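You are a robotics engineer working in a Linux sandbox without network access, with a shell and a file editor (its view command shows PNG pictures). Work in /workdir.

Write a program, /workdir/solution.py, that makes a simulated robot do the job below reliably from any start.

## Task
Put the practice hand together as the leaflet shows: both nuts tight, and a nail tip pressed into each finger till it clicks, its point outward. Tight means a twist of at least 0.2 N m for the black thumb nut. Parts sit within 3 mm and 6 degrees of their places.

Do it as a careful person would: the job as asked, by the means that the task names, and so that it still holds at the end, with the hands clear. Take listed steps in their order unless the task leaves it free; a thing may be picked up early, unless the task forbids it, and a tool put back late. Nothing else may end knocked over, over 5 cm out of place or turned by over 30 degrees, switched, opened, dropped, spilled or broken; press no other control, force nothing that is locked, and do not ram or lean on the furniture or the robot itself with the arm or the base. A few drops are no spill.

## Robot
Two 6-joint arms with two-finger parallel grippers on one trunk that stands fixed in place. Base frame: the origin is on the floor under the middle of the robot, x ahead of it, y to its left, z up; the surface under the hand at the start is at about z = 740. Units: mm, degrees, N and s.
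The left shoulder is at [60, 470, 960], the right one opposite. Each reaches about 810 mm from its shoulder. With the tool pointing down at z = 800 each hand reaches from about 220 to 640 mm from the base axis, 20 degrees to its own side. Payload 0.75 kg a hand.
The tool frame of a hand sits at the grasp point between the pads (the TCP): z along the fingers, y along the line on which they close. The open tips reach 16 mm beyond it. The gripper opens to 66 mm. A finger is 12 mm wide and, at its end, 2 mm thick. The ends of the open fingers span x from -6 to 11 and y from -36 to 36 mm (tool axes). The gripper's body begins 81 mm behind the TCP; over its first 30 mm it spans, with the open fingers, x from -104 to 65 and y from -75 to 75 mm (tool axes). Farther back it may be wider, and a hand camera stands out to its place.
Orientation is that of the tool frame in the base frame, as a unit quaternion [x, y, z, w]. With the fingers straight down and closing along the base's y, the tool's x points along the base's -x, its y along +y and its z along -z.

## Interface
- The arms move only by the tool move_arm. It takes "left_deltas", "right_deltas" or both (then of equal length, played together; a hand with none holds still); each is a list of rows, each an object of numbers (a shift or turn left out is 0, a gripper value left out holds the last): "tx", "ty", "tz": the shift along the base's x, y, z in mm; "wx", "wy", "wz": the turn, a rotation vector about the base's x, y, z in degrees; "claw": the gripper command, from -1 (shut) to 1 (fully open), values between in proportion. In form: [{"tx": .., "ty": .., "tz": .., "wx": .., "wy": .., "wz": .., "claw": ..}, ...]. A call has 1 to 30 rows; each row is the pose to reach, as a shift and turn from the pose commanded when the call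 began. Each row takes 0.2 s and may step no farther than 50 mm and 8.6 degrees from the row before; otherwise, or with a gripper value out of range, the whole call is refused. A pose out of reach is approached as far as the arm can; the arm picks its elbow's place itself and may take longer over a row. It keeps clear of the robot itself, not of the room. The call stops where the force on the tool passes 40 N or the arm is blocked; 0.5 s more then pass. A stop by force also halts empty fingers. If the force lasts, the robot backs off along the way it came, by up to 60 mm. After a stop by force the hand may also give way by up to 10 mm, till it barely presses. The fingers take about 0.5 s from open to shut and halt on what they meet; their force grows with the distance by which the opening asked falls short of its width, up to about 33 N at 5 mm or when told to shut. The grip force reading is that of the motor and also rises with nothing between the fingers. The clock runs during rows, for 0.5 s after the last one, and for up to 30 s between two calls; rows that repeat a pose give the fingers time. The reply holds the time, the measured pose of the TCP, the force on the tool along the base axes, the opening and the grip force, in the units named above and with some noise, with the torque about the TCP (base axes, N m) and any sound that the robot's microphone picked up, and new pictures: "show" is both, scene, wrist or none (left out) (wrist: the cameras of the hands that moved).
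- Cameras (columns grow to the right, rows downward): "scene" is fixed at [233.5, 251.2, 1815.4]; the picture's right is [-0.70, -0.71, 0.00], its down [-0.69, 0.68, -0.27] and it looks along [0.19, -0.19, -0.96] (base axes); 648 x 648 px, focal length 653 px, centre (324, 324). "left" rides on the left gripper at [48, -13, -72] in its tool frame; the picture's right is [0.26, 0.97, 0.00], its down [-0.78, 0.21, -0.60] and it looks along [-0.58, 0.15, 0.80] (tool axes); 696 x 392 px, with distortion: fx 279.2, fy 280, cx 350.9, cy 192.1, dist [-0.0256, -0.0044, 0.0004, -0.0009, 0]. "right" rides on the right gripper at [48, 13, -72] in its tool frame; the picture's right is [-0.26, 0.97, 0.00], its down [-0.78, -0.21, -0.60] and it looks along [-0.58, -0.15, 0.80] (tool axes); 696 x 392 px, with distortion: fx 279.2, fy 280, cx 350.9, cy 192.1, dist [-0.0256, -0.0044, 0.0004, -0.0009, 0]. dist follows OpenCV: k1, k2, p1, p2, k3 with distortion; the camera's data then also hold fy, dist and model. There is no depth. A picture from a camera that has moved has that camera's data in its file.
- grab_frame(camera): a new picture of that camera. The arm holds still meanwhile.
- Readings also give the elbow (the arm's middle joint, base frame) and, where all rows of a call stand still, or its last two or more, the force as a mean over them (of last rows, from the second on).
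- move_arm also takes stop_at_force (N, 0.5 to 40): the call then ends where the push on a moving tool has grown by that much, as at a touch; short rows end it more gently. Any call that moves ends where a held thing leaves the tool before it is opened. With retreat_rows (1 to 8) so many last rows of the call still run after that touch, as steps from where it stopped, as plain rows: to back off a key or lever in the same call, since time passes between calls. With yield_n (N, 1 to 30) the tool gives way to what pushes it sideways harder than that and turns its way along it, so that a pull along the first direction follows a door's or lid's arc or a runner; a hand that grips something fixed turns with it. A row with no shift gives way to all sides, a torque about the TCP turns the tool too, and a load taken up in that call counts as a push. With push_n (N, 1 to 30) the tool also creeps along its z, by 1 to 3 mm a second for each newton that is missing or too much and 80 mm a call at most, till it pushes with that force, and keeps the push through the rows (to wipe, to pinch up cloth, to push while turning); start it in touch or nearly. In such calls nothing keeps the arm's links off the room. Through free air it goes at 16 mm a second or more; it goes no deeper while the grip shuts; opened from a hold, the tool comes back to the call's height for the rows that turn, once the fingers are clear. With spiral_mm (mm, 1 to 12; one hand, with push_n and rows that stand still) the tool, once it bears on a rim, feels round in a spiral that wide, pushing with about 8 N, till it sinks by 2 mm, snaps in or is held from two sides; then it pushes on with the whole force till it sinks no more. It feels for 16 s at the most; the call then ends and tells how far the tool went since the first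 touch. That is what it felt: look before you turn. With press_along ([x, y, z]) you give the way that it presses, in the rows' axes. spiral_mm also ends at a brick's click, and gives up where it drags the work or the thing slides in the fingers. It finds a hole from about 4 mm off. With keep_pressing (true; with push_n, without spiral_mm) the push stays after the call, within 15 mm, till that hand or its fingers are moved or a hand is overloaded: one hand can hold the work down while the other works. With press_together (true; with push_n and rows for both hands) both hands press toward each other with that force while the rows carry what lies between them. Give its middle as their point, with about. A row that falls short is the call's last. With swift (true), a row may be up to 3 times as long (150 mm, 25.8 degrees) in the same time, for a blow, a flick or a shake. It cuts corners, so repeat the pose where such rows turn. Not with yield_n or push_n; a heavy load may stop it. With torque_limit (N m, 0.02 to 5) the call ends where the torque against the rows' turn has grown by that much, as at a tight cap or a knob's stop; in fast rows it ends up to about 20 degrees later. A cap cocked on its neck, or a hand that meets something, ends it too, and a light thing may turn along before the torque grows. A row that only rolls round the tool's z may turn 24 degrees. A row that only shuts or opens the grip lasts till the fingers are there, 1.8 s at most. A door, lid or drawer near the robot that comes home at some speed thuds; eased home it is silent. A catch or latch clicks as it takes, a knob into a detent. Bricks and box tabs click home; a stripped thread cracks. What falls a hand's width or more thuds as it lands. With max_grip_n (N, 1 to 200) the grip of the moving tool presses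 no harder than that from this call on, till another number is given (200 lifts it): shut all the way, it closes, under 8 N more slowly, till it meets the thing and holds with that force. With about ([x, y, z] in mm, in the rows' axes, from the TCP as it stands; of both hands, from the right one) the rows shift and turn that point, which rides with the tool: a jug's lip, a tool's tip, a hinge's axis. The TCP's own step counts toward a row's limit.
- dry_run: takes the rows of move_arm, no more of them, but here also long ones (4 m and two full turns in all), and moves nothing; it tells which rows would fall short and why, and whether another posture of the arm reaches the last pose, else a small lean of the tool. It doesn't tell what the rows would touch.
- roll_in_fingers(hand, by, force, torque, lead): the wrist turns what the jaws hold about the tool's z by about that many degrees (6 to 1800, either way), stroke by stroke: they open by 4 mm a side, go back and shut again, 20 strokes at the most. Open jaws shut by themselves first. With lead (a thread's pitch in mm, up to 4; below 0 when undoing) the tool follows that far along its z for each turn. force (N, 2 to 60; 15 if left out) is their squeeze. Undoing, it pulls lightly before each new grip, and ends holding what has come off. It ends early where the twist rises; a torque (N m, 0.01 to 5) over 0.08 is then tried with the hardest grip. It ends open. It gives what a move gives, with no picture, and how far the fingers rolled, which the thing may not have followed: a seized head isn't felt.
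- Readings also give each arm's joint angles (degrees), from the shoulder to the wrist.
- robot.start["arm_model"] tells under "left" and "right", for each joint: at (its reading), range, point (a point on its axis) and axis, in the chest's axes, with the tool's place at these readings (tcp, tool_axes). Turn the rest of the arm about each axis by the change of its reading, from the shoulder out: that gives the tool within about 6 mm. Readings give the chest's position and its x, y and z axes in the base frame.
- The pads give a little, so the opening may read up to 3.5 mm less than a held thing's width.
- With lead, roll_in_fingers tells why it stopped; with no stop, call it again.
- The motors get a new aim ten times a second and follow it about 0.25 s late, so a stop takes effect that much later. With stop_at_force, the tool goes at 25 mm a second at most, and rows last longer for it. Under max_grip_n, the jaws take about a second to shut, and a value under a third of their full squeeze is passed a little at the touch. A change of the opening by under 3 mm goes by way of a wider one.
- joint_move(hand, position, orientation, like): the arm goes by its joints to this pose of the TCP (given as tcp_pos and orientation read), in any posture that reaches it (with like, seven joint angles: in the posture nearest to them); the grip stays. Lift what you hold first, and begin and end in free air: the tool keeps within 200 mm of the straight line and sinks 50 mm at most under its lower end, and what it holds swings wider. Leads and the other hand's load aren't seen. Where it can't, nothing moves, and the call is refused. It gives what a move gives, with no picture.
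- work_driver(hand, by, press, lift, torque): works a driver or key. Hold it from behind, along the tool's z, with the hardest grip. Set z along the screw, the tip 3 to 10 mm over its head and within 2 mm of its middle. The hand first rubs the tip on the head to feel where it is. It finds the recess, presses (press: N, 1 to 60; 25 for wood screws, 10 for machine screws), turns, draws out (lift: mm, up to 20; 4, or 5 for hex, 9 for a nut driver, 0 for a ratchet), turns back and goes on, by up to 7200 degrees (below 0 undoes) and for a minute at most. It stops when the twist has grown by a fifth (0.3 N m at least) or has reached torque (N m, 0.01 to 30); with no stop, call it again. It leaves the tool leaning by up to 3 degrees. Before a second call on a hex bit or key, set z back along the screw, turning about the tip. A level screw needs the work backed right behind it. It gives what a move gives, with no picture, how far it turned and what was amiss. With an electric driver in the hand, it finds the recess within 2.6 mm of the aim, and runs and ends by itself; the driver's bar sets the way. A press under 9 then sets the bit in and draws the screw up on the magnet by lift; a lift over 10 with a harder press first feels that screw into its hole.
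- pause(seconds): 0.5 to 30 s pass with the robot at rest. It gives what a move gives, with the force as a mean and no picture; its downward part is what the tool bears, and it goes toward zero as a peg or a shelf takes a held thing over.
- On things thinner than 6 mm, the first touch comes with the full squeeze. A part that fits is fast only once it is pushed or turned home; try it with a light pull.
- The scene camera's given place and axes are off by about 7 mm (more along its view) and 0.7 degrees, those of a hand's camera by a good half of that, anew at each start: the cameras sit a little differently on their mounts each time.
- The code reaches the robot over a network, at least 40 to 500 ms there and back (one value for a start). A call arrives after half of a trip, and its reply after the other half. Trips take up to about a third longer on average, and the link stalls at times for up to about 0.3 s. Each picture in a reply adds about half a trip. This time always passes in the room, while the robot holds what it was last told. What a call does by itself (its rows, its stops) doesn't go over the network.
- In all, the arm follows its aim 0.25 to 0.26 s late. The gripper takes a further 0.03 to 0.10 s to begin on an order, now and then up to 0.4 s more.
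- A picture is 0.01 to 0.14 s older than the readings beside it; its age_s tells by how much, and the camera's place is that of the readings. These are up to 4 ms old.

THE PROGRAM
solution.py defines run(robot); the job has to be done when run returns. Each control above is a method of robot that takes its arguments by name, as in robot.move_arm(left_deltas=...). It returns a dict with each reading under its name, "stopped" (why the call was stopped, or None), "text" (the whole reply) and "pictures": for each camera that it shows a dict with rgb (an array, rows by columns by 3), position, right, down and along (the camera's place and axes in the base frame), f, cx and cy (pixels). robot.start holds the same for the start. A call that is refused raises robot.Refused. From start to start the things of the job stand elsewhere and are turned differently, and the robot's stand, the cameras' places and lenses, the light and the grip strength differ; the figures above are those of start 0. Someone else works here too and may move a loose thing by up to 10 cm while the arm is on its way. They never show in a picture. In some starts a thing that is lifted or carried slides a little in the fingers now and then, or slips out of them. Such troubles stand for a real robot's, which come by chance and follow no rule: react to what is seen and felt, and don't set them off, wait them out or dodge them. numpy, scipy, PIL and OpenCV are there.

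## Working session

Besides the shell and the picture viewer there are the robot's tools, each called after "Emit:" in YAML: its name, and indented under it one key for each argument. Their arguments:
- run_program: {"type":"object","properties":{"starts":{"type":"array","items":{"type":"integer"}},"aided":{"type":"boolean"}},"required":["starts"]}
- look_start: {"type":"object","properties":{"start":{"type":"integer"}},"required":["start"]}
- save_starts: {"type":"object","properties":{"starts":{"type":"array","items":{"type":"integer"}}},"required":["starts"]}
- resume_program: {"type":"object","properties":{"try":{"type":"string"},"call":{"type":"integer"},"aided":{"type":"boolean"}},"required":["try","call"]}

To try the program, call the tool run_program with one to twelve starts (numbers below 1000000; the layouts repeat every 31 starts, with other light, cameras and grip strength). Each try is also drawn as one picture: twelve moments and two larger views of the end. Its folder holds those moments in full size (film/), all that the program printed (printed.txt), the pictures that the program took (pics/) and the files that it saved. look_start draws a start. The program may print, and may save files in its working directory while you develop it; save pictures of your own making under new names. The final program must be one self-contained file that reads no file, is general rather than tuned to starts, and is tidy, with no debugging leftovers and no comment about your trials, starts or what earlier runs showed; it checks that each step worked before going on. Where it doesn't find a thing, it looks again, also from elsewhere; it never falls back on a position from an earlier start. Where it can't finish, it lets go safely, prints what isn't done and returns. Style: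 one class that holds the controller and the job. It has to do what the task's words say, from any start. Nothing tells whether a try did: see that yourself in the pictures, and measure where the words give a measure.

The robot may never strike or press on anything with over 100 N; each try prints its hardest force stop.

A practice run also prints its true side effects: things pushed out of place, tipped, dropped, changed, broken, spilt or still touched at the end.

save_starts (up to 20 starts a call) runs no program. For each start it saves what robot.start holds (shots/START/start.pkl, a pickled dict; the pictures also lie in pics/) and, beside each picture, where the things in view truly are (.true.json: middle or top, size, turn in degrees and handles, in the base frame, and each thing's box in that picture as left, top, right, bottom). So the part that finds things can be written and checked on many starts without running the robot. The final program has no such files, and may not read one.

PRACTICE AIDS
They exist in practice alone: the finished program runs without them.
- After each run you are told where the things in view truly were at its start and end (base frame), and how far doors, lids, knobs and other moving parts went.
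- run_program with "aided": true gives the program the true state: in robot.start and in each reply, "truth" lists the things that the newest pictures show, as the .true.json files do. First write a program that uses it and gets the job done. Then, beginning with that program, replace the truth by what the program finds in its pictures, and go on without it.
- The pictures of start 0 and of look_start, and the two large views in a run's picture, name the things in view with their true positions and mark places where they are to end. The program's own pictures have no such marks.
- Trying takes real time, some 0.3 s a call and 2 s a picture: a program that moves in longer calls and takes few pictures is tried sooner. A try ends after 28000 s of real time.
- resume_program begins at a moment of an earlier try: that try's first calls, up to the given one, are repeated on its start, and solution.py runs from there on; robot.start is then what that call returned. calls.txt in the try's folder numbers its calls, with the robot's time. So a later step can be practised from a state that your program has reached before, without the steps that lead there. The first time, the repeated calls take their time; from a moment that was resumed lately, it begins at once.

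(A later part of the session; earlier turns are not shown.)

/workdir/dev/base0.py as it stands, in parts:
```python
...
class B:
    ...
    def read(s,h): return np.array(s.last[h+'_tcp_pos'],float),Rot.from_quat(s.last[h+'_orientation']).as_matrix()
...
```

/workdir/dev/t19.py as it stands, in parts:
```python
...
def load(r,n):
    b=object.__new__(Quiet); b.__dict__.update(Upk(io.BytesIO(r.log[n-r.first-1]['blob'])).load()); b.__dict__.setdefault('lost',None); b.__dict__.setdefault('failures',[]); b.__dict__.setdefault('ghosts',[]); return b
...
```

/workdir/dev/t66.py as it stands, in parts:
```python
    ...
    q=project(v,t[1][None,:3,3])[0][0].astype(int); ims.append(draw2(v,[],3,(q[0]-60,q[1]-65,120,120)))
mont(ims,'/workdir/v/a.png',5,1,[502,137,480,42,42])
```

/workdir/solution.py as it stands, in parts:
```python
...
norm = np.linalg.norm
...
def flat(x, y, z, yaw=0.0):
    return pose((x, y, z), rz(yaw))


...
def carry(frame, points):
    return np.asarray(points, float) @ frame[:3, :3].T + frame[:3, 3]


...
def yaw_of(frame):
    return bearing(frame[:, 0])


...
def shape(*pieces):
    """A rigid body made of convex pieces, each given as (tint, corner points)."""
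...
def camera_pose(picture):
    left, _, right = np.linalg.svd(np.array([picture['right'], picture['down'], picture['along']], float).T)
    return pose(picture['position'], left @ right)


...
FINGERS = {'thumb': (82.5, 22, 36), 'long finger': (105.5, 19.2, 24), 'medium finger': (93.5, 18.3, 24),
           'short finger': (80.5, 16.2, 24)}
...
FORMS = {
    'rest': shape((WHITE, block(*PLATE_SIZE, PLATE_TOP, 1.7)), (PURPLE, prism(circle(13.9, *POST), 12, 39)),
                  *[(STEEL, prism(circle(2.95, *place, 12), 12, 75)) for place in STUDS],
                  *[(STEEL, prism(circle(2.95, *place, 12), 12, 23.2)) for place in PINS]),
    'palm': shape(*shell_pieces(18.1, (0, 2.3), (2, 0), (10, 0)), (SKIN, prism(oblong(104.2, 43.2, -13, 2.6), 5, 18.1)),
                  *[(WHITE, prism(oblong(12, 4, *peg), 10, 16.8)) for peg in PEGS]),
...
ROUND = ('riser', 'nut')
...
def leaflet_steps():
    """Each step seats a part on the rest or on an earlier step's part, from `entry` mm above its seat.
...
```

Emit:
run_program:
  starts: [623,632,634,637,638,639,640,642,645,646,648,650]

```text
start 623: the program ran to its end; ended at 1722 s after 926 calls; force stops 0; side effects: none; picture: runs/046_start623/film.png
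truly, at the start (base frame, mm): hand rest middle [471.0, 40.0, 784.0], turned -90.0 degrees; round riser middle [297.0, 370.0, 749.0], turned 129.0 degrees; round riser middle [310.0, 244.0, 753.0], turned 142.0 degrees; finger bolster middle [409.0, 417.0, 760.0], turned -84.0 degrees; palm shell middle [526.0, 221.0, 755.0], turned -90.0 degrees; practice thumb middle [313.0, -102.0, 754.0], turned -65.0 degrees; medium practice finger middle [596.0, -99.0, 755.0], turned 73.0 degrees; long practice finger middle [606.0, -349.0, 755.0], turned 177.0 degrees; medium practice finger middle [323.0, -358.0, 755.0], turned -39.0 degrees; short practice finger middle [564.0, -218.0, 755.0], turned -146.0 degrees; domed hand shell middle [522.0, 408.0, 753.0], turned -165.0 degrees; black thumb nut middle [402.0, -447.0, 746.0], turned -58.0 degrees; black thumb nut middle [319.0, -38.0, 752.0], turned -131.0 degrees; red nail tip middle [419.0, -115.0, 757.0], turned -90.0 degrees; red nail tip middle [419.0, -165.0, 757.0], turned -90.0 degrees; red nail tip middle [420.0, -215.0, 757.0], turned -90.0 degrees
truly, at the end (base frame, mm): hand rest middle [373.0, 74.0, 784.0], turned -8.0 degrees; finger bolster middle [372.0, -9.0, 772.0], turned 172.0 degrees; palm shell middle [388.0, 117.0, 785.0], turned -9.0 degrees; practice thumb middle [326.0, 99.0, 795.0], turned -58.0 degrees; medium practice finger middle [388.0, 20.0, 795.0], turned -3.0 degrees; long practice finger middle [359.0, 18.0, 795.0], turned -12.0 degrees; medium practice finger middle [333.0, 29.0, 795.0], turned -22.0 degrees; short practice finger middle [417.0, 24.0, 795.0], turned 10.0 degrees; domed hand shell middle [388.0, 119.0, 801.0], turned -8.0 degrees; black thumb nut middle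 [386.0, 99.0, 815.0], turned 160.0 degrees; black thumb nut middle [395.0, 164.0, 815.0], turned -112.0 degrees; red nail tip middle [297.0, 81.0, 797.0], turned -57.0 degrees; red nail tip middle [319.0, -8.0, 796.0], turned -23.0 degrees; red nail tip middle [387.0, -20.0, 796.0], turned -2.0 degrees; red nail tip middle [423.0, -9.0, 796.0], turned 10.0 degrees; red nail tip middle [350.0, -26.0, 797.0], turned -12.0 degrees
Setback at 331 s: the riser slipped out of the jaws
The rear nut has been twisted with 0.49 N m.
The front nut has been twisted with 0.47 N m.
The practice hand is put together.

start 632: the program ran to its end; ended at 1732 s after 846 calls; force stops 0; side effects: none; picture: runs/046_start632/film.png
truly, at the start (base frame, mm): hand rest middle [523.0, -42.0, 784.0], turned -89.0 degrees; round riser middle [328.0, -28.0, 749.0], turned -4.0 degrees; round riser middle [426.0, -178.0, 755.0], turned 88.0 degrees; finger bolster middle [400.0, 314.0, 760.0], turned 46.0 degrees; palm shell middle [514.0, 146.0, 755.0], turned -82.0 degrees; practice thumb middle [414.0, -271.0, 755.0], turned -154.0 degrees; medium practice finger middle [589.0, -175.0, 755.0], turned -110.0 degrees; long practice finger middle [450.0, -483.0, 749.0], turned 59.0 degrees; medium practice finger middle [645.0, -366.0, 755.0], turned -135.0 degrees; short practice finger middle [526.0, -288.0, 755.0], turned 16.0 degrees; domed hand shell middle [567.0, 348.0, 753.0], turned -36.0 degrees; black thumb nut middle [320.0, -104.0, 746.0], turned 85.0 degrees; black thumb nut middle [349.0, -164.0, 746.0], turned -45.0 degrees; red nail tip middle [473.0, -198.0, 757.0], turned -89.0 degrees; red nail tip middle [474.0, -248.0, 757.0], turned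 -89.0 degrees; red nail tip middle [475.0, -298.0, 757.0], turned -89.0 degrees
truly, at the end (base frame, mm): hand rest middle [431.0, 26.0, 784.0], turned -18.0 degrees; finger bolster middle [415.0, -55.0, 772.0], turned 162.0 degrees; palm shell middle [454.0, 66.0, 785.0], turned -20.0 degrees; practice thumb middle [389.0, 58.0, 795.0], turned -66.0 degrees; medium practice finger middle [437.0, -30.0, 795.0], turned -13.0 degrees; long practice finger middle [408.0, -26.0, 795.0], turned -22.0 degrees; medium practice finger middle [385.0, -11.0, 795.0], turned -31.0 degrees; short practice finger middle [466.0, -31.0, 795.0], turned 0.0 degrees; domed hand shell middle [454.0, 67.0, 801.0], turned -18.0 degrees; black thumb nut middle [470.0, 111.0, 815.0], turned 49.0 degrees; black thumb nut middle [449.0, 48.0, 815.0], turned 115.0 degrees; red nail tip middle [391.0, -69.0, 796.0], turned -23.0 degrees; red nail tip middle [428.0, -69.0, 796.0], turned -11.0 degrees; red nail tip middle [364.0, -45.0, 796.0], turned -33.0 degrees; red nail tip middle [466.0, -64.0, 796.0], turned 2.0 degrees; red nail tip middle [358.0, 45.0, 797.0], turned -68.0 degrees
Setback at 163 s: the palm is not where it was
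The rear nut has been twisted with 0.51 N m.
The front nut has been twisted with 0.46 N m.
Setback at 1304 s: the nail is not properly in the jaws
Setback at 1412 s: the nail slipped out of the jaws
The practice hand is put together.

start 634: the program ran to its end; ended at 1396 s after 749 calls; force stops 0; side effects: none; picture: runs/046_start634/film.png
truly, at the start (base frame, mm): hand rest middle [461.0, -25.0, 784.0], turned -90.0 degrees; round riser middle [506.0, 228.0, 755.0], turned 179.0 degrees; round riser middle [396.0, 367.0, 753.0], turned -117.0 degrees; finger bolster middle [296.0, 237.0, 759.0], turned 78.0 degrees; palm shell middle [517.0, 155.0, 755.0], turned -90.0 degrees; practice thumb middle [524.0, -498.0, 749.0], turned -73.0 degrees; medium practice finger middle [603.0, -403.0, 755.0], turned -76.0 degrees; long practice finger middle [285.0, -194.0, 749.0], turned -9.0 degrees; medium practice finger middle [591.0, -316.0, 755.0], turned -134.0 degrees; short practice finger middle [491.0, -325.0, 755.0], turned 59.0 degrees; domed hand shell middle [538.0, 372.0, 752.0], turned 57.0 degrees; black thumb nut middle [298.0, 82.0, 747.0], turned -43.0 degrees; black thumb nut middle [369.0, -469.0, 746.0], turned -10.0 degrees; red nail tip middle [408.0, -180.0, 757.0], turned -90.0 degrees; red nail tip middle [408.0, -230.0, 757.0], turned -90.0 degrees; red nail tip middle [408.0, -280.0, 757.0], turned -90.0 degrees
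truly, at the end (base frame, mm): hand rest middle [402.0, 5.0, 784.0], turned -20.0 degrees; finger bolster middle [384.0, -75.0, 772.0], turned -20.0 degrees; palm shell middle [426.0, 46.0, 785.0], turned -20.0 degrees; practice thumb middle [361.0, 41.0, 795.0], turned -69.0 degrees; medium practice finger middle [355.0, -29.0, 795.0], turned -33.0 degrees; long practice finger middle [379.0, -45.0, 795.0], turned -23.0 degrees; medium practice finger middle [407.0, -49.0, 795.0], turned -15.0 degrees; short practice finger middle [435.0, -52.0, 795.0], turned -3.0 degrees; domed hand shell middle [427.0, 46.0, 801.0], turned -20.0 degrees; black thumb nut middle [442.0, 89.0, 815.0], turned -67.0 degrees; black thumb nut middle [420.0, 27.0, 815.0], turned 123.0 degrees; red nail tip middle [361.0, -87.0, 797.0], turned -25.0 degrees; red nail tip middle [329.0, 29.0, 797.0], turned -71.0 degrees; red nail tip middle [397.0, -88.0, 796.0], turned -15.0 degrees; red nail tip middle [433.0, -85.0, 796.0], turned -3.0 degrees; red nail tip middle [333.0, -63.0, 796.0], turned -33.0 degrees
Setback at 170 s: the palm is not where it was
The rear nut has been twisted with 0.52 N m.
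The front nut has been twisted with 0.53 N m.
The practice hand is put together.

start 637: the program ran to its end; ended at 1765 s after 1015 calls; force stops 0; side effects: none; picture: runs/046_start637/film.png
truly, at the start (base frame, mm): hand rest middle [461.0, 25.0, 784.0], turned -90.0 degrees; round riser middle [296.0, 270.0, 752.0], turned 10.0 degrees; round riser middle [278.0, 75.0, 749.0], turned 149.0 degrees; finger bolster middle [338.0, 429.0, 758.0], turned 10.0 degrees; palm shell middle [496.0, 257.0, 755.0], turned -117.0 degrees; practice thumb middle [530.0, -148.0, 755.0], turned -93.0 degrees; medium practice finger middle [529.0, -90.0, 755.0], turned -89.0 degrees; long practice finger middle [579.0, -282.0, 755.0], turned -171.0 degrees; medium practice finger middle [494.0, -284.0, 755.0], turned 79.0 degrees; short practice finger middle [608.0, -387.0, 749.0], turned -98.0 degrees; domed hand shell middle [537.0, 426.0, 752.0], turned 43.0 degrees; black thumb nut middle [294.0, -110.0, 746.0], turned 51.0 degrees; black thumb nut middle [453.0, -194.0, 752.0], turned 101.0 degrees; red nail tip middle [408.0, -130.0, 757.0], turned -90.0 degrees; red nail tip middle [408.0, -180.0, 757.0], turned -90.0 degrees; red nail tip middle [408.0, -230.0, 757.0], turned -90.0 degrees
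truly, at the end (base frame, mm): hand rest middle [386.0, 38.0, 784.0], turned -5.0 degrees; finger bolster middle [388.0, -44.0, 772.0], turned 175.0 degrees; palm shell middle [399.0, 83.0, 785.0], turned -6.0 degrees; practice thumb middle [338.0, 62.0, 795.0], turned -54.0 degrees; medium practice finger middle [405.0, -14.0, 795.0], turned 1.0 degrees; long practice finger middle [375.0, -17.0, 795.0], turned -10.0 degrees; medium practice finger middle [348.0, -7.0, 795.0], turned -20.0 degrees; short practice finger middle [432.0, -9.0, 795.0], turned 12.0 degrees; domed hand shell middle [399.0, 83.0, 801.0], turned -5.0 degrees; black thumb nut middle [404.0, 130.0, 815.0], turned 28.0 degrees; black thumb nut middle [398.0, 64.0, 815.0], turned -163.0 degrees; red nail tip middle [366.0, -62.0, 798.0], turned -12.0 degrees; red nail tip middle [310.0, 42.0, 797.0], turned -55.0 degrees; red nail tip middle [335.0, -44.0, 797.0], turned -21.0 degrees; red nail tip middle [439.0, -41.0, 796.0], turned 11.0 degrees; red nail tip middle [405.0, -54.0, 796.0], turned 1.0 degrees
Setback at 332 s: the riser is not where it was
Setback at 637 s: the medium finger is not on its seat
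The rear nut has been twisted with 0.46 N m.
Setback at 1177 s: the jaws slid off the front nut
The front nut has been twisted with 0.46 N m.
Setback at 1294 s: the nail slipped out of the jaws
Setback at 1379 s: the nail is not where it was
The practice hand is put together.

start 638: the program ran to its end; ended at 2308 s after 1093 calls; force stops 1, the hardest at 40 N; side effects: none; picture: runs/046_start638/film.png
truly, at the start (base frame, mm): hand rest middle [511.0, -25.0, 784.0], turned -90.0 degrees; round riser middle [337.0, -19.0, 749.0], turned 57.0 degrees; round riser middle [376.0, -173.0, 755.0], turned 162.0 degrees; finger bolster middle [395.0, 325.0, 760.0], turned -150.0 degrees; palm shell middle [567.0, 155.0, 755.0], turned -90.0 degrees; practice thumb middle [533.0, -329.0, 755.0], turned 83.0 degrees; medium practice finger middle [406.0, -480.0, 749.0], turned 63.0 degrees; long practice finger middle [670.0, -329.0, 749.0], turned 4.0 degrees; medium practice finger middle [531.0, -486.0, 749.0], turned 131.0 degrees; short practice finger middle [553.0, -162.0, 755.0], turned -124.0 degrees; domed hand shell middle [659.0, 293.0, 753.0], turned -108.0 degrees; black thumb nut middle [370.0, -376.0, 752.0], turned -142.0 degrees; black thumb nut middle [317.0, -97.0, 746.0], turned 64.0 degrees; red nail tip middle [458.0, -180.0, 757.0], turned -90.0 degrees; red nail tip middle [458.0, -230.0, 757.0], turned -90.0 degrees; red nail tip middle [458.0, -280.0, 757.0], turned -90.0 degrees
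truly, at the end (base frame, mm): hand rest middle [419.0, 55.0, 784.0], turned -10.0 degrees; finger bolster middle [415.0, -27.0, 772.0], turned -10.0 degrees; palm shell middle [437.0, 99.0, 785.0], turned -11.0 degrees; practice thumb middle [373.0, 83.0, 795.0], turned -60.0 degrees; medium practice finger middle [434.0, 2.0, 795.0], turned -4.0 degrees; long practice finger middle [405.0, 1.0, 795.0], turned -13.0 degrees; medium practice finger middle [377.0, 13.0, 795.0], turned -25.0 degrees; short practice finger middle [462.0, 4.0, 795.0], turned 8.0 degrees; domed hand shell middle [436.0, 99.0, 801.0], turned -10.0 degrees; black thumb nut middle [434.0, 80.0, 815.0], turned -29.0 degrees; black thumb nut middle [445.0, 145.0, 815.0], turned 53.0 degrees; red nail tip middle [466.0, -29.0, 796.0], turned 9.0 degrees; red nail tip middle [395.0, -44.0, 796.0], turned -14.0 degrees; red nail tip middle [360.0, -23.0, 796.0], turned -27.0 degrees; red nail tip middle [344.0, 66.0, 798.0], turned -60.0 degrees; red nail tip middle [432.0, -38.0, 796.0], turned -1.0 degrees
The rear nut has been twisted with 0.34 N m.
The front nut has been twisted with 0.48 N m.
Setback at 1452 s: stopped in row 1 (right hand): the force on the tool passed its limit at 40 N (the readings are from after the stop); the commanded pose is now the measured one
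Setback at 1625 s: the nail of the middle finger has shifted in the jaws
Setback at 1904 s: stopped in row 1 (right hand): the held thing left the tool; the commanded pose is now the measured one
Setback at 1911 s: the nail is not where it was
The practice hand is put together.

start 639: the program ran to its end; ended at 1703 s after 927 calls; force stops 0; side effects: none; picture: runs/046_start639/film.png
truly, at the start (base frame, mm): hand rest middle [561.0, 25.0, 784.0], turned -90.0 degrees; round riser middle [395.0, 235.0, 752.0], turned -25.0 degrees; round riser middle [395.0, 164.0, 752.0], turned 16.0 degrees; finger bolster middle [464.0, 338.0, 760.0], turned -136.0 degrees; palm shell middle [617.0, 205.0, 755.0], turned -90.0 degrees; practice thumb middle [713.0, -274.0, 754.0], turned 94.0 degrees; medium practice finger middle [412.0, -383.0, 749.0], turned -117.0 degrees; long practice finger middle [603.0, -253.0, 755.0], turned -148.0 degrees; medium practice finger middle [521.0, -466.0, 749.0], turned 118.0 degrees; short practice finger middle [445.0, -201.0, 755.0], turned 163.0 degrees; domed hand shell middle [646.0, 435.0, 751.0], turned 23.0 degrees; black thumb nut middle [394.0, -176.0, 746.0], turned 163.0 degrees; black thumb nut middle [418.0, -111.0, 752.0], turned -94.0 degrees; red nail tip middle [508.0, -130.0, 757.0], turned -90.0 degrees; red nail tip middle [508.0, -180.0, 757.0], turned -90.0 degrees; red nail tip middle [508.0, -230.0, 757.0], turned -90.0 degrees
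truly, at the end (base frame, mm): hand rest middle [458.0, 46.0, 784.0], turned -9.0 degrees; finger bolster middle [456.0, -37.0, 772.0], turned -9.0 degrees; palm shell middle [475.0, 90.0, 785.0], turned -10.0 degrees; practice thumb middle [412.0, 72.0, 795.0], turned -57.0 degrees; medium practice finger middle [419.0, 3.0, 795.0], turned -21.0 degrees; long practice finger middle [444.0, -8.0, 795.0], turned -13.0 degrees; medium practice finger middle [473.0, -7.0, 795.0], turned -4.0 degrees; short practice finger middle [501.0, -5.0, 795.0], turned 7.0 degrees; domed hand shell middle [475.0, 90.0, 801.0], turned -9.0 degrees; black thumb nut middle [472.0, 71.0, 815.0], turned -14.0 degrees; black thumb nut middle [483.0, 136.0, 815.0], turned 159.0 degrees; red nail tip middle [471.0, -47.0, 797.0], turned -3.0 degrees; red nail tip middle [384.0, 53.0, 797.0], turned -57.0 degrees; red nail tip middle [434.0, -53.0, 796.0], turned -13.0 degrees; red nail tip middle [505.0, -38.0, 796.0], turned 7.0 degrees; red nail tip middle [404.0, -34.0, 796.0], turned -21.0 degrees
The rear nut has been twisted with 0.43 N m.
The front nut has been twisted with 0.45 N m.
The practice hand is put together.

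start 640: the program ran to its end; ended at 1562 s after 827 calls; force stops 0; side effects: none; picture: runs/046_start640/film.png
truly, at the start (base frame, mm): hand rest middle [461.0, 25.0, 784.0], turned -90.0 degrees; round riser middle [291.0, 97.0, 749.0], turned 28.0 degrees; round riser middle [270.0, 171.0, 749.0], turned 15.0 degrees; finger bolster middle [315.0, 360.0, 760.0], turned -99.0 degrees; palm shell middle [517.0, 205.0, 755.0], turned -90.0 degrees; practice thumb middle [622.0, -268.0, 749.0], turned -176.0 degrees; medium practice finger middle [475.0, -443.0, 749.0], turned -58.0 degrees; long practice finger middle [556.0, -124.0, 755.0], turned 99.0 degrees; medium practice finger middle [615.0, -362.0, 754.0], turned -126.0 degrees; short practice finger middle [334.0, -282.0, 755.0], turned 70.0 degrees; domed hand shell middle [480.0, 381.0, 753.0], turned 129.0 degrees; black thumb nut middle [334.0, -385.0, 746.0], turned 58.0 degrees; black thumb nut middle [321.0, -112.0, 752.0], turned -17.0 degrees; red nail tip middle [408.0, -130.0, 757.0], turned -90.0 degrees; red nail tip middle [408.0, -180.0, 757.0], turned -90.0 degrees; red nail tip middle [408.0, -230.0, 757.0], turned -90.0 degrees
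truly, at the end (base frame, mm): hand rest middle [389.0, 32.0, 784.0], turned -8.0 degrees; finger bolster middle [388.0, -50.0, 772.0], turned 172.0 degrees; palm shell middle [405.0, 78.0, 785.0], turned -9.0 degrees; practice thumb middle [342.0, 59.0, 795.0], turned -57.0 degrees; medium practice finger middle [350.0, -10.0, 795.0], turned -22.0 degrees; long practice finger middle [377.0, -21.0, 795.0], turned -11.0 degrees; medium practice finger middle [406.0, -20.0, 795.0], turned -2.0 degrees; short practice finger middle [433.0, -16.0, 795.0], turned 8.0 degrees; domed hand shell middle [405.0, 77.0, 801.0], turned -7.0 degrees; black thumb nut middle [403.0, 58.0, 815.0], turned 53.0 degrees; black thumb nut middle [411.0, 123.0, 815.0], turned -21.0 degrees; red nail tip middle [438.0, -49.0, 796.0], turned 6.0 degrees; red nail tip middle [404.0, -59.0, 796.0], turned -2.0 degrees; red nail tip middle [368.0, -66.0, 796.0], turned -12.0 degrees; red nail tip middle [336.0, -47.0, 797.0], turned -22.0 degrees; red nail tip middle [313.0, 40.0, 797.0], turned -57.0 degrees
The rear nut has been twisted with 0.47 N m.
The front nut has been twisted with 0.53 N m.
The practice hand is put together.

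start 642: the program ran to its end; ended at 1803 s after 856 calls; force stops 0; side effects: none; picture: runs/046_start642/film.png
truly, at the start (base frame, mm): hand rest middle [433.0, 48.0, 784.0], turned 93.0 degrees; round riser middle [594.0, 71.0, 755.0], turned 158.0 degrees; round riser middle [514.0, -87.0, 755.0], turned 176.0 degrees; finger bolster middle [397.0, 402.0, 760.0], turned -27.0 degrees; palm shell middle [333.0, 249.0, 755.0], turned 121.0 degrees; practice thumb middle [567.0, -319.0, 755.0], turned 156.0 degrees; medium practice finger middle [619.0, -193.0, 753.0], turned 157.0 degrees; long practice finger middle [303.0, -261.0, 754.0], turned -77.0 degrees; medium practice finger middle [489.0, -187.0, 755.0], turned 107.0 degrees; short practice finger middle [340.0, -108.0, 755.0], turned -108.0 degrees; domed hand shell middle [557.0, 371.0, 753.0], turned -171.0 degrees; black thumb nut middle [266.0, -107.0, 746.0], turned -54.0 degrees; black thumb nut middle [413.0, -460.0, 746.0], turned -48.0 degrees; red nail tip middle [409.0, -121.0, 757.0], turned -90.0 degrees; red nail tip middle [409.0, -171.0, 757.0], turned -90.0 degrees; red nail tip middle [409.0, -221.0, 757.0], turned -90.0 degrees
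truly, at the end (base frame, mm): hand rest middle [377.0, 62.0, 784.0], turned -2.0 degrees; finger bolster middle [385.0, -20.0, 772.0], turned 178.0 degrees; palm shell middle [388.0, 108.0, 785.0], turned -3.0 degrees; practice thumb middle [327.0, 82.0, 795.0], turned -52.0 degrees; medium practice finger middle [399.0, 11.0, 795.0], turned 5.0 degrees; long practice finger middle [370.0, 6.0, 795.0], turned -5.0 degrees; medium practice finger middle [342.0, 14.0, 795.0], turned -16.0 degrees; short practice finger middle [426.0, 18.0, 795.0], turned 17.0 degrees; domed hand shell middle [388.0, 108.0, 801.0], turned -2.0 degrees; black thumb nut middle [389.0, 155.0, 815.0], turned 157.0 degrees; black thumb nut middle [387.0, 89.0, 815.0], turned 153.0 degrees; red nail tip middle [436.0, -14.0, 797.0], turned 18.0 degrees; red nail tip middle [366.0, -39.0, 796.0], turned -7.0 degrees; red nail tip middle [300.0, 61.0, 797.0], turned -52.0 degrees; red nail tip middle [331.0, -24.0, 798.0], turned -18.0 degrees; red nail tip middle [403.0, -28.0, 796.0], turned 5.0 degrees
The rear nut has been twisted with 0.48 N m.
The front nut has been twisted with 0.48 N m.
The practice hand is put together.

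start 645: the program ran to its end; ended at 1617 s after 849 calls; force stops 0; side effects: none; picture: runs/046_start645/film.png
truly, at the start (base frame, mm): hand rest middle [477.0, 32.0, 784.0], turned -90.0 degrees; round riser middle [285.0, 91.0, 749.0], turned 178.0 degrees; round riser middle [284.0, 199.0, 749.0], turned 116.0 degrees; finger bolster middle [351.0, 309.0, 760.0], turned 95.0 degrees; palm shell middle [534.0, 212.0, 755.0], turned -90.0 degrees; practice thumb middle [315.0, -371.0, 751.0], turned -152.0 degrees; medium practice finger middle [446.0, -381.0, 749.0], turned -88.0 degrees; long practice finger middle [542.0, -332.0, 755.0], turned -90.0 degrees; medium practice finger middle [575.0, -240.0, 755.0], turned 79.0 degrees; short practice finger middle [343.0, -149.0, 755.0], turned -85.0 degrees; domed hand shell middle [520.0, 424.0, 752.0], turned 141.0 degrees; black thumb nut middle [282.0, -263.0, 746.0], turned 131.0 degrees; black thumb nut middle [544.0, -446.0, 746.0], turned -94.0 degrees; red nail tip middle [423.0, -123.0, 757.0], turned -90.0 degrees; red nail tip middle [422.0, -173.0, 757.0], turned -90.0 degrees; red nail tip middle [422.0, -223.0, 757.0], turned -90.0 degrees
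truly, at the end (base frame, mm): hand rest middle [383.0, 42.0, 784.0], turned -15.0 degrees; finger bolster middle [372.0, -39.0, 772.0], turned -15.0 degrees; palm shell middle [404.0, 84.0, 785.0], turned -16.0 degrees; practice thumb middle [340.0, 73.0, 795.0], turned -63.0 degrees; medium practice finger middle [393.0, -12.0, 795.0], turned -8.0 degrees; long practice finger middle [364.0, -10.0, 795.0], turned -19.0 degrees; medium practice finger middle [339.0, 4.0, 795.0], turned -29.0 degrees; short practice finger middle [422.0, -12.0, 795.0], turned 4.0 degrees; domed hand shell middle [404.0, 84.0, 801.0], turned -15.0 degrees; black thumb nut middle [417.0, 130.0, 815.0], turned -66.0 degrees; black thumb nut middle [400.0, 66.0, 815.0], turned 109.0 degrees; red nail tip middle [388.0, -52.0, 796.0], turned -8.0 degrees; red nail tip middle [424.0, -45.0, 796.0], turned 4.0 degrees; red nail tip middle [349.0, -54.0, 796.0], turned -20.0 degrees; red nail tip middle [320.0, -31.0, 797.0], turned -29.0 degrees; red nail tip middle [309.0, 57.0, 796.0], turned -62.0 degrees
Setback at 175 s: the palm slipped out of the jaws
Setback at 209 s: the riser is not where it was
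Setback at 658 s: the medium finger slipped out of the jaws
Setback at 776 s: the dome slipped out of the jaws
The rear nut has been twisted with 0.48 N m.
The front nut has been twisted with 0.57 N m.
The practice hand is put together.

start 646: the program ran to its end; ended at 1459 s after 815 calls; force stops 0; side effects: none; picture: runs/046_start646/film.png
truly, at the start (base frame, mm): hand rest middle [461.0, -25.0, 784.0], turned -90.0 degrees; round riser middle [285.0, -146.0, 749.0], turned 68.0 degrees; round riser middle [294.0, 40.0, 749.0], turned -110.0 degrees; finger bolster middle [334.0, 119.0, 760.0], turned -170.0 degrees; palm shell middle [517.0, 155.0, 755.0], turned -90.0 degrees; practice thumb middle [271.0, -378.0, 749.0], turned 176.0 degrees; medium practice finger middle [619.0, -196.0, 749.0], turned 177.0 degrees; long practice finger middle [531.0, -194.0, 755.0], turned -115.0 degrees; medium practice finger middle [529.0, -392.0, 755.0], turned 71.0 degrees; short practice finger middle [503.0, -494.0, 749.0], turned -130.0 degrees; domed hand shell middle [528.0, 388.0, 751.0], turned 66.0 degrees; black thumb nut middle [332.0, -404.0, 752.0], turned 157.0 degrees; black thumb nut middle [319.0, -470.0, 746.0], turned 21.0 degrees; red nail tip middle [408.0, -180.0, 757.0], turned -90.0 degrees; red nail tip middle [408.0, -230.0, 757.0], turned -90.0 degrees; red nail tip middle [408.0, -280.0, 757.0], turned -90.0 degrees
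truly, at the end (base frame, mm): hand rest middle [369.0, 3.0, 784.0], turned -24.0 degrees; finger bolster middle [345.0, -77.0, 772.0], turned -24.0 degrees; palm shell middle [396.0, 41.0, 785.0], turned -25.0 degrees; practice thumb middle [331.0, 40.0, 795.0], turned -72.0 degrees; medium practice finger middle [369.0, -52.0, 795.0], turned -20.0 degrees; long practice finger middle [341.0, -46.0, 795.0], turned -28.0 degrees; medium practice finger middle [319.0, -28.0, 795.0], turned -37.0 degrees; short practice finger middle [397.0, -57.0, 795.0], turned -7.0 degrees; domed hand shell middle [396.0, 40.0, 801.0], turned -24.0 degrees; black thumb nut middle [415.0, 84.0, 815.0], turned -3.0 degrees; black thumb nut middle [389.0, 23.0, 815.0], turned -124.0 degrees; red nail tip middle [393.0, -90.0, 796.0], turned -8.0 degrees; red nail tip middle [319.0, -86.0, 797.0], turned -29.0 degrees; red nail tip middle [294.0, -59.0, 797.0], turned -39.0 degrees; red nail tip middle [299.0, 30.0, 798.0], turned -73.0 degrees; red nail tip middle [355.0, -89.0, 797.0], turned -20.0 degrees
Setback at 700 s: the dome is not where it was
The rear nut has been twisted with 0.43 N m.
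The front nut has been twisted with 0.51 N m.
The practice hand is put together.

start 648: the program ran to its end; ended at 1633 s after 773 calls; force stops 0; side effects: none; picture: runs/046_start648/film.png
truly, at the start (base frame, mm): hand rest middle [511.0, -25.0, 784.0], turned -90.0 degrees; round riser middle [399.0, -177.0, 755.0], turned -11.0 degrees; round riser middle [673.0, 180.0, 749.0], turned -76.0 degrees; finger bolster middle [383.0, 257.0, 760.0], turned -42.0 degrees; palm shell middle [567.0, 155.0, 755.0], turned -90.0 degrees; practice thumb middle [658.0, -390.0, 755.0], turned 44.0 degrees; medium practice finger middle [556.0, -459.0, 749.0], turned 82.0 degrees; long practice finger middle [374.0, -396.0, 755.0], turned -166.0 degrees; medium practice finger middle [572.0, -284.0, 755.0], turned -90.0 degrees; short practice finger middle [505.0, -171.0, 755.0], turned -2.0 degrees; domed hand shell middle [543.0, 365.0, 753.0], turned -135.0 degrees; black thumb nut middle [338.0, -72.0, 746.0], turned -101.0 degrees; black thumb nut middle [433.0, -419.0, 752.0], turned -122.0 degrees; red nail tip middle [458.0, -180.0, 757.0], turned -90.0 degrees; red nail tip middle [458.0, -230.0, 757.0], turned -90.0 degrees; red nail tip middle [458.0, -280.0, 757.0], turned -90.0 degrees
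truly, at the end (base frame, mm): hand rest middle [422.0, 36.0, 784.0], turned -10.0 degrees; finger bolster middle [418.0, -47.0, 772.0], turned 170.0 degrees; palm shell middle [440.0, 80.0, 785.0], turned -10.0 degrees; practice thumb middle [377.0, 64.0, 795.0], turned -60.0 degrees; medium practice finger middle [438.0, -17.0, 795.0], turned -5.0 degrees; long practice finger middle [408.0, -17.0, 795.0], turned -16.0 degrees; medium practice finger middle [382.0, -6.0, 795.0], turned -24.0 degrees; short practice finger middle [466.0, -14.0, 795.0], turned 6.0 degrees; domed hand shell middle [440.0, 80.0, 801.0], turned -10.0 degrees; black thumb nut middle [449.0, 126.0, 815.0], turned 20.0 degrees; black thumb nut middle [437.0, 61.0, 815.0], turned 45.0 degrees; red nail tip middle [469.0, -47.0, 796.0], turned 7.0 degrees; red nail tip middle [366.0, -42.0, 796.0], turned -25.0 degrees; red nail tip middle [396.0, -61.0, 796.0], turned -16.0 degrees; red nail tip middle [347.0, 47.0, 797.0], turned -61.0 degrees; red nail tip middle [434.0, -57.0, 796.0], turned -5.0 degrees
The rear nut has been twisted with 0.38 N m.
The front nut has been twisted with 0.38 N m.
The practice hand is put together.

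start 650: the program ran to its end; ended at 2011 s after 948 calls; force stops 0; side effects: none; picture: runs/046_start650/film.png
truly, at the start (base frame, mm): hand rest middle [466.0, 34.0, 784.0], turned -90.0 degrees; round riser middle [358.0, -126.0, 755.0], turned -19.0 degrees; round riser middle [433.0, 424.0, 754.0], turned -113.0 degrees; finger bolster middle [361.0, 241.0, 760.0], turned -169.0 degrees; palm shell middle [522.0, 215.0, 755.0], turned -90.0 degrees; practice thumb middle [287.0, -86.0, 752.0], turned -34.0 degrees; medium practice finger middle [534.0, -118.0, 755.0], turned 115.0 degrees; long practice finger middle [503.0, -299.0, 755.0], turned -75.0 degrees; medium practice finger middle [533.0, -223.0, 755.0], turned 89.0 degrees; short practice finger middle [278.0, -294.0, 749.0], turned -16.0 degrees; domed hand shell middle [524.0, 332.0, 753.0], turned 94.0 degrees; black thumb nut middle [488.0, -440.0, 746.0], turned -14.0 degrees; black thumb nut middle [337.0, -421.0, 746.0], turned 9.0 degrees; red nail tip middle [413.0, -121.0, 757.0], turned -90.0 degrees; red nail tip middle [413.0, -171.0, 757.0], turned -90.0 degrees; red nail tip middle [413.0, -221.0, 757.0], turned -90.0 degrees
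truly, at the end (base frame, mm): hand rest middle [396.0, 69.0, 784.0], turned -7.0 degrees; finger bolster middle [397.0, -13.0, 772.0], turned -7.0 degrees; palm shell middle [412.0, 114.0, 785.0], turned -8.0 degrees; practice thumb middle [349.0, 95.0, 795.0], turned -56.0 degrees; medium practice finger middle [414.0, 17.0, 795.0], turned -1.0 degrees; long practice finger middle [384.0, 15.0, 795.0], turned -11.0 degrees; medium practice finger middle [358.0, 26.0, 795.0], turned -21.0 degrees; short practice finger middle [441.0, 21.0, 795.0], turned 9.0 degrees; domed hand shell middle [412.0, 113.0, 801.0], turned -8.0 degrees; black thumb nut middle [410.0, 95.0, 815.0], turned 145.0 degrees; black thumb nut middle [418.0, 160.0, 815.0], turned -2.0 degrees; red nail tip middle [344.0, -11.0, 797.0], turned -23.0 degrees; red nail tip middle [446.0, -12.0, 796.0], turned 10.0 degrees; red nail tip middle [376.0, -30.0, 796.0], turned -12.0 degrees; red nail tip middle [413.0, -23.0, 798.0], turned -1.0 degrees; red nail tip middle [321.0, 76.0, 797.0], turned -57.0 degrees
Setback at 866 s: the medium finger slipped out of the jaws
Setback at 920 s: the ring finger has shifted in the jaws
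The rear nut has been twisted with 0.50 N m.
The front nut has been twisted with 0.44 N m.
The practice hand is put together.
```

```bash
cd /workdir; md5sum solution.py; ls runs/046_start623 runs/046_start623/film | tr '\n' ' '; cd dev; cat > t69.py <<'EOF'
from R import *
# rest | bolster palm dome | fingers | nails   (x y yaw), from the run's reply
D={623:"373 74 -8 372 -9 172 388 117 -9 388 119 -8 326 99 -58 388 20 -3 359 18 -12 333 29 -22 417 24 10 297 81 -57 319 -8 -23 387 -20 -2 423 -9 10 350 -26 -12",
632:"431 26 -18 415 -55 162 454 66 -20 454 67 -18 389 58 -66 437 -30 -13 408 -26 -22 385 -11 -31 466 -31 0 391 -69 -23 428 -69 -11 364 -45 -33 466 -64 2 358 45 -68",
634:"402 5 -20 384 -75 -20 426 46 -20 427 46 -20 361 41 -69 355 -29 -33 379 -45 -23 407 -49 -15 435 -52 -3 361 -87 -25 329 29 -71 397 -88 -15 433 -85 -3 333 -63 -33",
637:"386 38 -5 388 -44 175 399 83 -6 399 83 -5 338 62 -54 405 -14 1 375 -17 -10 348 -7 -20 432 -9 12 366 -62 -12 310 42 -55 335 -44 -21 439 -41 11 405 -54 1",
638:"419 55 -10 415 -27 -10 437 99 -11 436 99 -10 373 83 -60 434 2 -4 405 1 -13 377 13 -25 462 4 8 466 -29 9 395 -44 -14 360 -23 -27 344 66 -60 432 -38 -1",
639:"458 46 -9 456 -37 -9 475 90 -10 475 90 -9 412 72 -57 419 3 -21 444 -8 -13 473 -7 -4 501 -5 7 471 -47 -3 384 53 -57 434 -53 -13 505 -38 7 404 -34 -21",
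640:"389 32 -8 388 -50 172 405 78 -9 405 77 -7 342 59 -57 350 -10 -22 377 -21 -11 406 -20 -2 433 -16 8 438 -49 6 404 -59 -2 368 -66 -12 336 -47 -22 313 40 -57",
642:"377 62 -2 385 -20 178 388 108 -3 388 108 -2 327 82 -52 399 11 5 370 6 -5 342 14 -16 426 18 17 436 -14 18 366 -39 -7 300 61 -52 331 -24 -18 403 -28 5",
645:"383 42 -15 372 -39 -15 404 84 -16 404 84 -15 340 73 -63 393 -12 -8 364 -10 -19 339 4 -29 422 -12 4 388 -52 -8 424 -45 4 349 -54 -20 320 -31 -29 309 57 -62",
646:"369 3 -24 345 -77 -24 396 41 -25 396 40 -24 331 40 -72 369 -52 -20 341 -46 -28 319 -28 -37 397 -57 -7 393 -90 -8 319 -86 -29 294 -59 -39 299 30 -73 355 -89 -20",
648:"422 36 -10 418 -47 170 440 80 -10 440 80 -10 377 64 -60 438 -17 -5 408 -17 -16 382 -6 -24 466 -14 6 469 -47 7 366 -42 -25 396 -61 -16 347 47 -61 434 -57 -5",
650:"396 69 -7 397 -13 -7 412 114 -8 412 113 -8 349 95 -56 414 17 -1 384 15 -11 358 26 -21 441 21 9 344 -11 -23 446 -12 10 376 -30 -12 413 -23 -1 321 76 -57"}
S=leaflet_steps()
seat=lambda s:s.seat if s.base is None else seat(s.base)@s.seat
for st,t in D.items():
    A=np.array(t.split(),float).reshape(-1,3); R=flat(*A[0,:2],746,A[0,2]-90); o=[]
    for s in S:
        if s.kind in ROUND: continue
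        P=R@seat(s); c=carry(P,FORMS[s.kind].middle)[:2]
        B=A[9:] if s.kind=='nail' else A[4:9] if s.kind in FINGERS else A[[{'bolster':1,'palm':2,'dome':3}[s.kind]]]
        b=B[norm(B[:,:2]-c,axis=1).argmin()]; per=180 if s.kind=='bolster' else 360
        o.append((norm(b[:2]-c),abs((b[2]-90*(s.kind!='bolster')-yaw_of(P)+per/2)%per-per/2),s.name))
    print(st,'worst shift %.1f mm (%s), worst turn %.1f deg'%(max(o)[0],max(o)[2],max(x[1] for x in o)))
EOF
python3 t69.py
```

```text
2225d6f9b793e00f075b9e0aef2bcafa  solution.py
runs/046_start623: calls.txt film film.png pics printed.txt solution.py  runs/046_start623/film: 00_0s.png 01_52s.png 02_89s.png 03_181s.png 04_262s.png 05_410s.png 06_565s.png 07_823s.png 08_965s.png 09_1206s.png 10_1415s.png 11_1722s.png 623 worst shift 2.6 mm (ring finger), worst turn 1.5 deg
632 worst shift 2.7 mm (nail of the ring finger), worst turn 3.5 deg
634 worst shift 1.6 mm (palm shell), worst turn 2.0 deg
637 worst shift 3.3 mm (nail of the middle finger), worst turn 2.5 deg
638 worst shift 1.9 mm (nail of the index finger), worst turn 4.0 deg
639 worst shift 2.5 mm (nail of the thumb), worst turn 3.0 deg
640 worst shift 1.7 mm (palm shell), worst turn 2.5 deg
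642 worst shift 1.5 mm (nail of the ring finger), worst turn 3.5 deg
645 worst shift 1.9 mm (nail of the thumb), worst turn 3.0 deg
646 worst shift 3.1 mm (nail of the ring finger), worst turn 2.0 deg
648 worst shift 1.2 mm (nail of the middle finger), worst turn 1.5 deg
650 worst shift 1.6 mm (nail of the little finger), worst turn 1.0 deg
```

View /workdir/runs/046_start638/film.png

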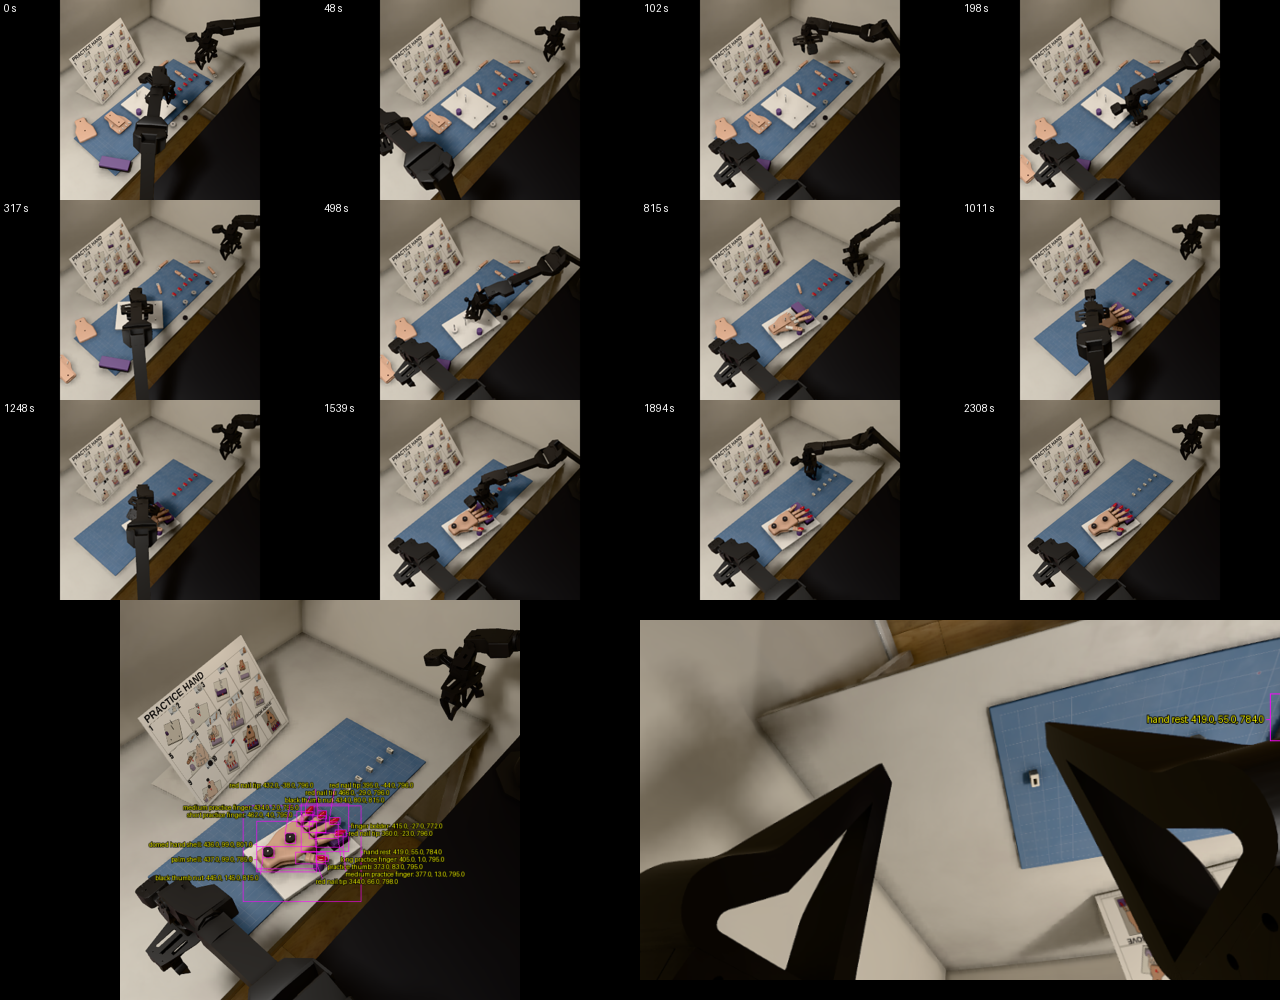

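```bash
cd /workdir/dev; cat > t70.py <<'EOF'
exec(open('t69.py').read().split('for st,t in')[0])
from scipy.optimize import least_squares
N={623:(395,164,386,99),632:(470,111,449,48),634:(442,89,420,27),637:(404,130,398,64),638:(445,145,434,80),639:(483,136,472,71),640:(411,123,403,58),642:(389,155,387,89),645:(417,130,400,66),646:(415,84,389,23),648:(449,126,437,61),650:(418,160,410,95)}
ims=[]
for st,t in D.items():
    A=np.array(t.split(),float).reshape(-1,3)
    loc=np.array([(0,0,0),(82,10,0),(-93,10,0),(-27,10,0)],float); obs=np.vstack([A[0,:2],A[1,:2],np.reshape(N[st],(2,2))])
    x=least_squares(lambda x:np.r_[(carry(flat(x[0],x[1],0,x[2]-90),loc)[:,:2]-obs).ravel(),x[2]-A[0,2]],A[0]).x; R=flat(x[0],x[1],746,x[2]-90)
    f=[];n=[];nf=[]
    for s in S:
        c=carry(R@seat(s),FORMS[s.kind].middle)[:2]
        if s.kind in FINGERS: b=A[4:9][norm(A[4:9,:2]-c,axis=1).argmin()]; s.true=flat(*b[:2],0,b[2]-90); f.append(norm(b[:2]-c))
        if s.kind=='nail': b=A[9:][norm(A[9:,:2]-c,axis=1).argmin()]; n.append(norm(b[:2]-c)); nf.append(norm(b[:2]-carry(s.base.true@s.seat,FORMS['nail'].middle)[:2]))
    print(st,'finger vs rest %.1f, nail vs finger %.1f, nail vs rest %.1f'%(max(f),max(nf),max(n)))
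    im=cv2.imread(sorted(glob.glob(f'/workdir/runs/046_start{st}/film/11_*'))[0]); j=json.load(open(f'/workdir/runs/046_start{st}/pics/000_scene.json'))
    q=np.array([j['right'],j['down'],j['along']])@(np.r_[A[0,:2],790]-j['position']); u=((q[:2]/q[2]*j['f']+[j['cx'],j['cy']])*im.shape[0]/648).astype(int)
    ims.append(cv2.resize(im[u[1]-95:u[1]+95,u[0]-95:u[0]+95],(340,340),interpolation=cv2.INTER_CUBIC)); cv2.putText(ims[-1],str(st),(4,18),0,.6,(0,255,255),1)
cv2.imwrite('/workdir/v/a.png',np.vstack([np.hstack(ims[i:i+4]) for i in (0,4,8)]))
EOF
python3 t70.py; cmp /workdir/solution.py /workdir/runs/046_start650/solution.py && echo same file as run
```

```text
623 finger vs rest 2.5, nail vs finger 1.2, nail vs rest 2.3
632 finger vs rest 1.9, nail vs finger 0.9, nail vs rest 2.3
634 finger vs rest 1.4, nail vs finger 1.1, nail vs rest 1.6
637 finger vs rest 1.4, nail vs finger 1.2, nail vs rest 2.7
638 finger vs rest 1.8, nail vs finger 1.0, nail vs rest 2.3
639 finger vs rest 2.3, nail vs finger 1.0, nail vs rest 2.8
640 finger vs rest 1.6, nail vs finger 0.9, nail vs rest 1.7
642 finger vs rest 1.6, nail vs finger 0.7, nail vs rest 1.2
645 finger vs rest 1.0, nail vs finger 1.1, nail vs rest 2.3
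646 finger vs rest 2.3, nail vs finger 1.4, nail vs rest 3.7
648 finger vs rest 1.1, nail vs finger 0.9, nail vs rest 1.3
650 finger vs rest 1.8, nail vs finger 0.8, nail vs rest 2.4
same file as run
```

View /workdir/v/a.png

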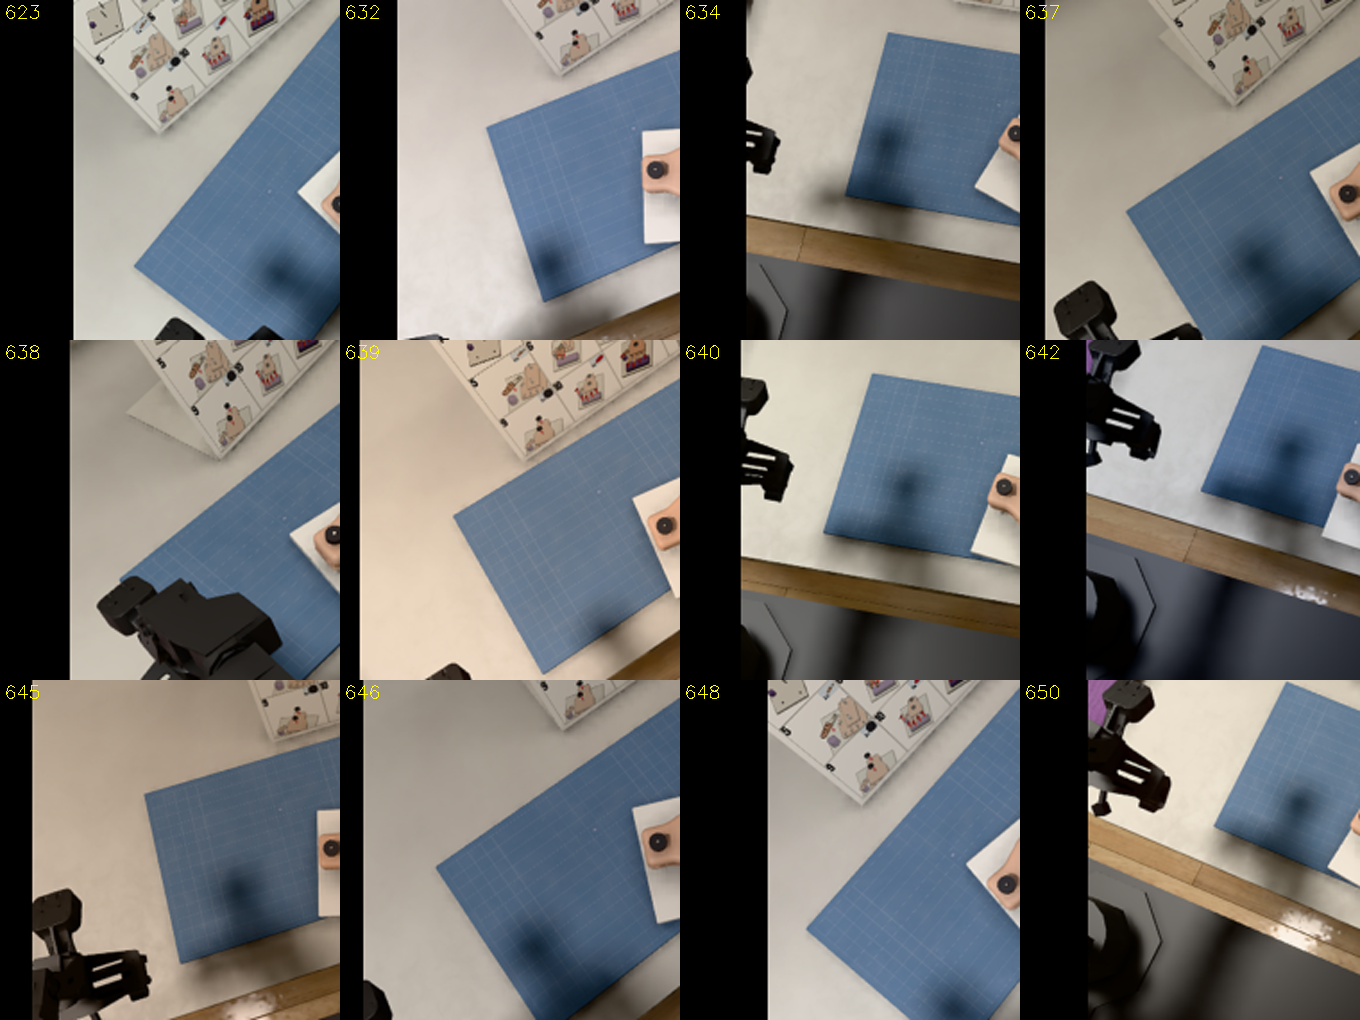

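```bash
cd /workdir/dev; sed -i 's|^    ims.append(cv2.resize(im\[u\[1\]-95:u\[1\]+95,u\[0\]-95:u\[0\]+95\]|    u[0]+=(im.shape[1]-im.shape[0])//2; ims.append(cv2.resize(im[u[1]-70:u[1]+70,u[0]-70:u[0]+70]|' t70.py; python3 t70.py >/dev/null
```

```text
(no output)
```

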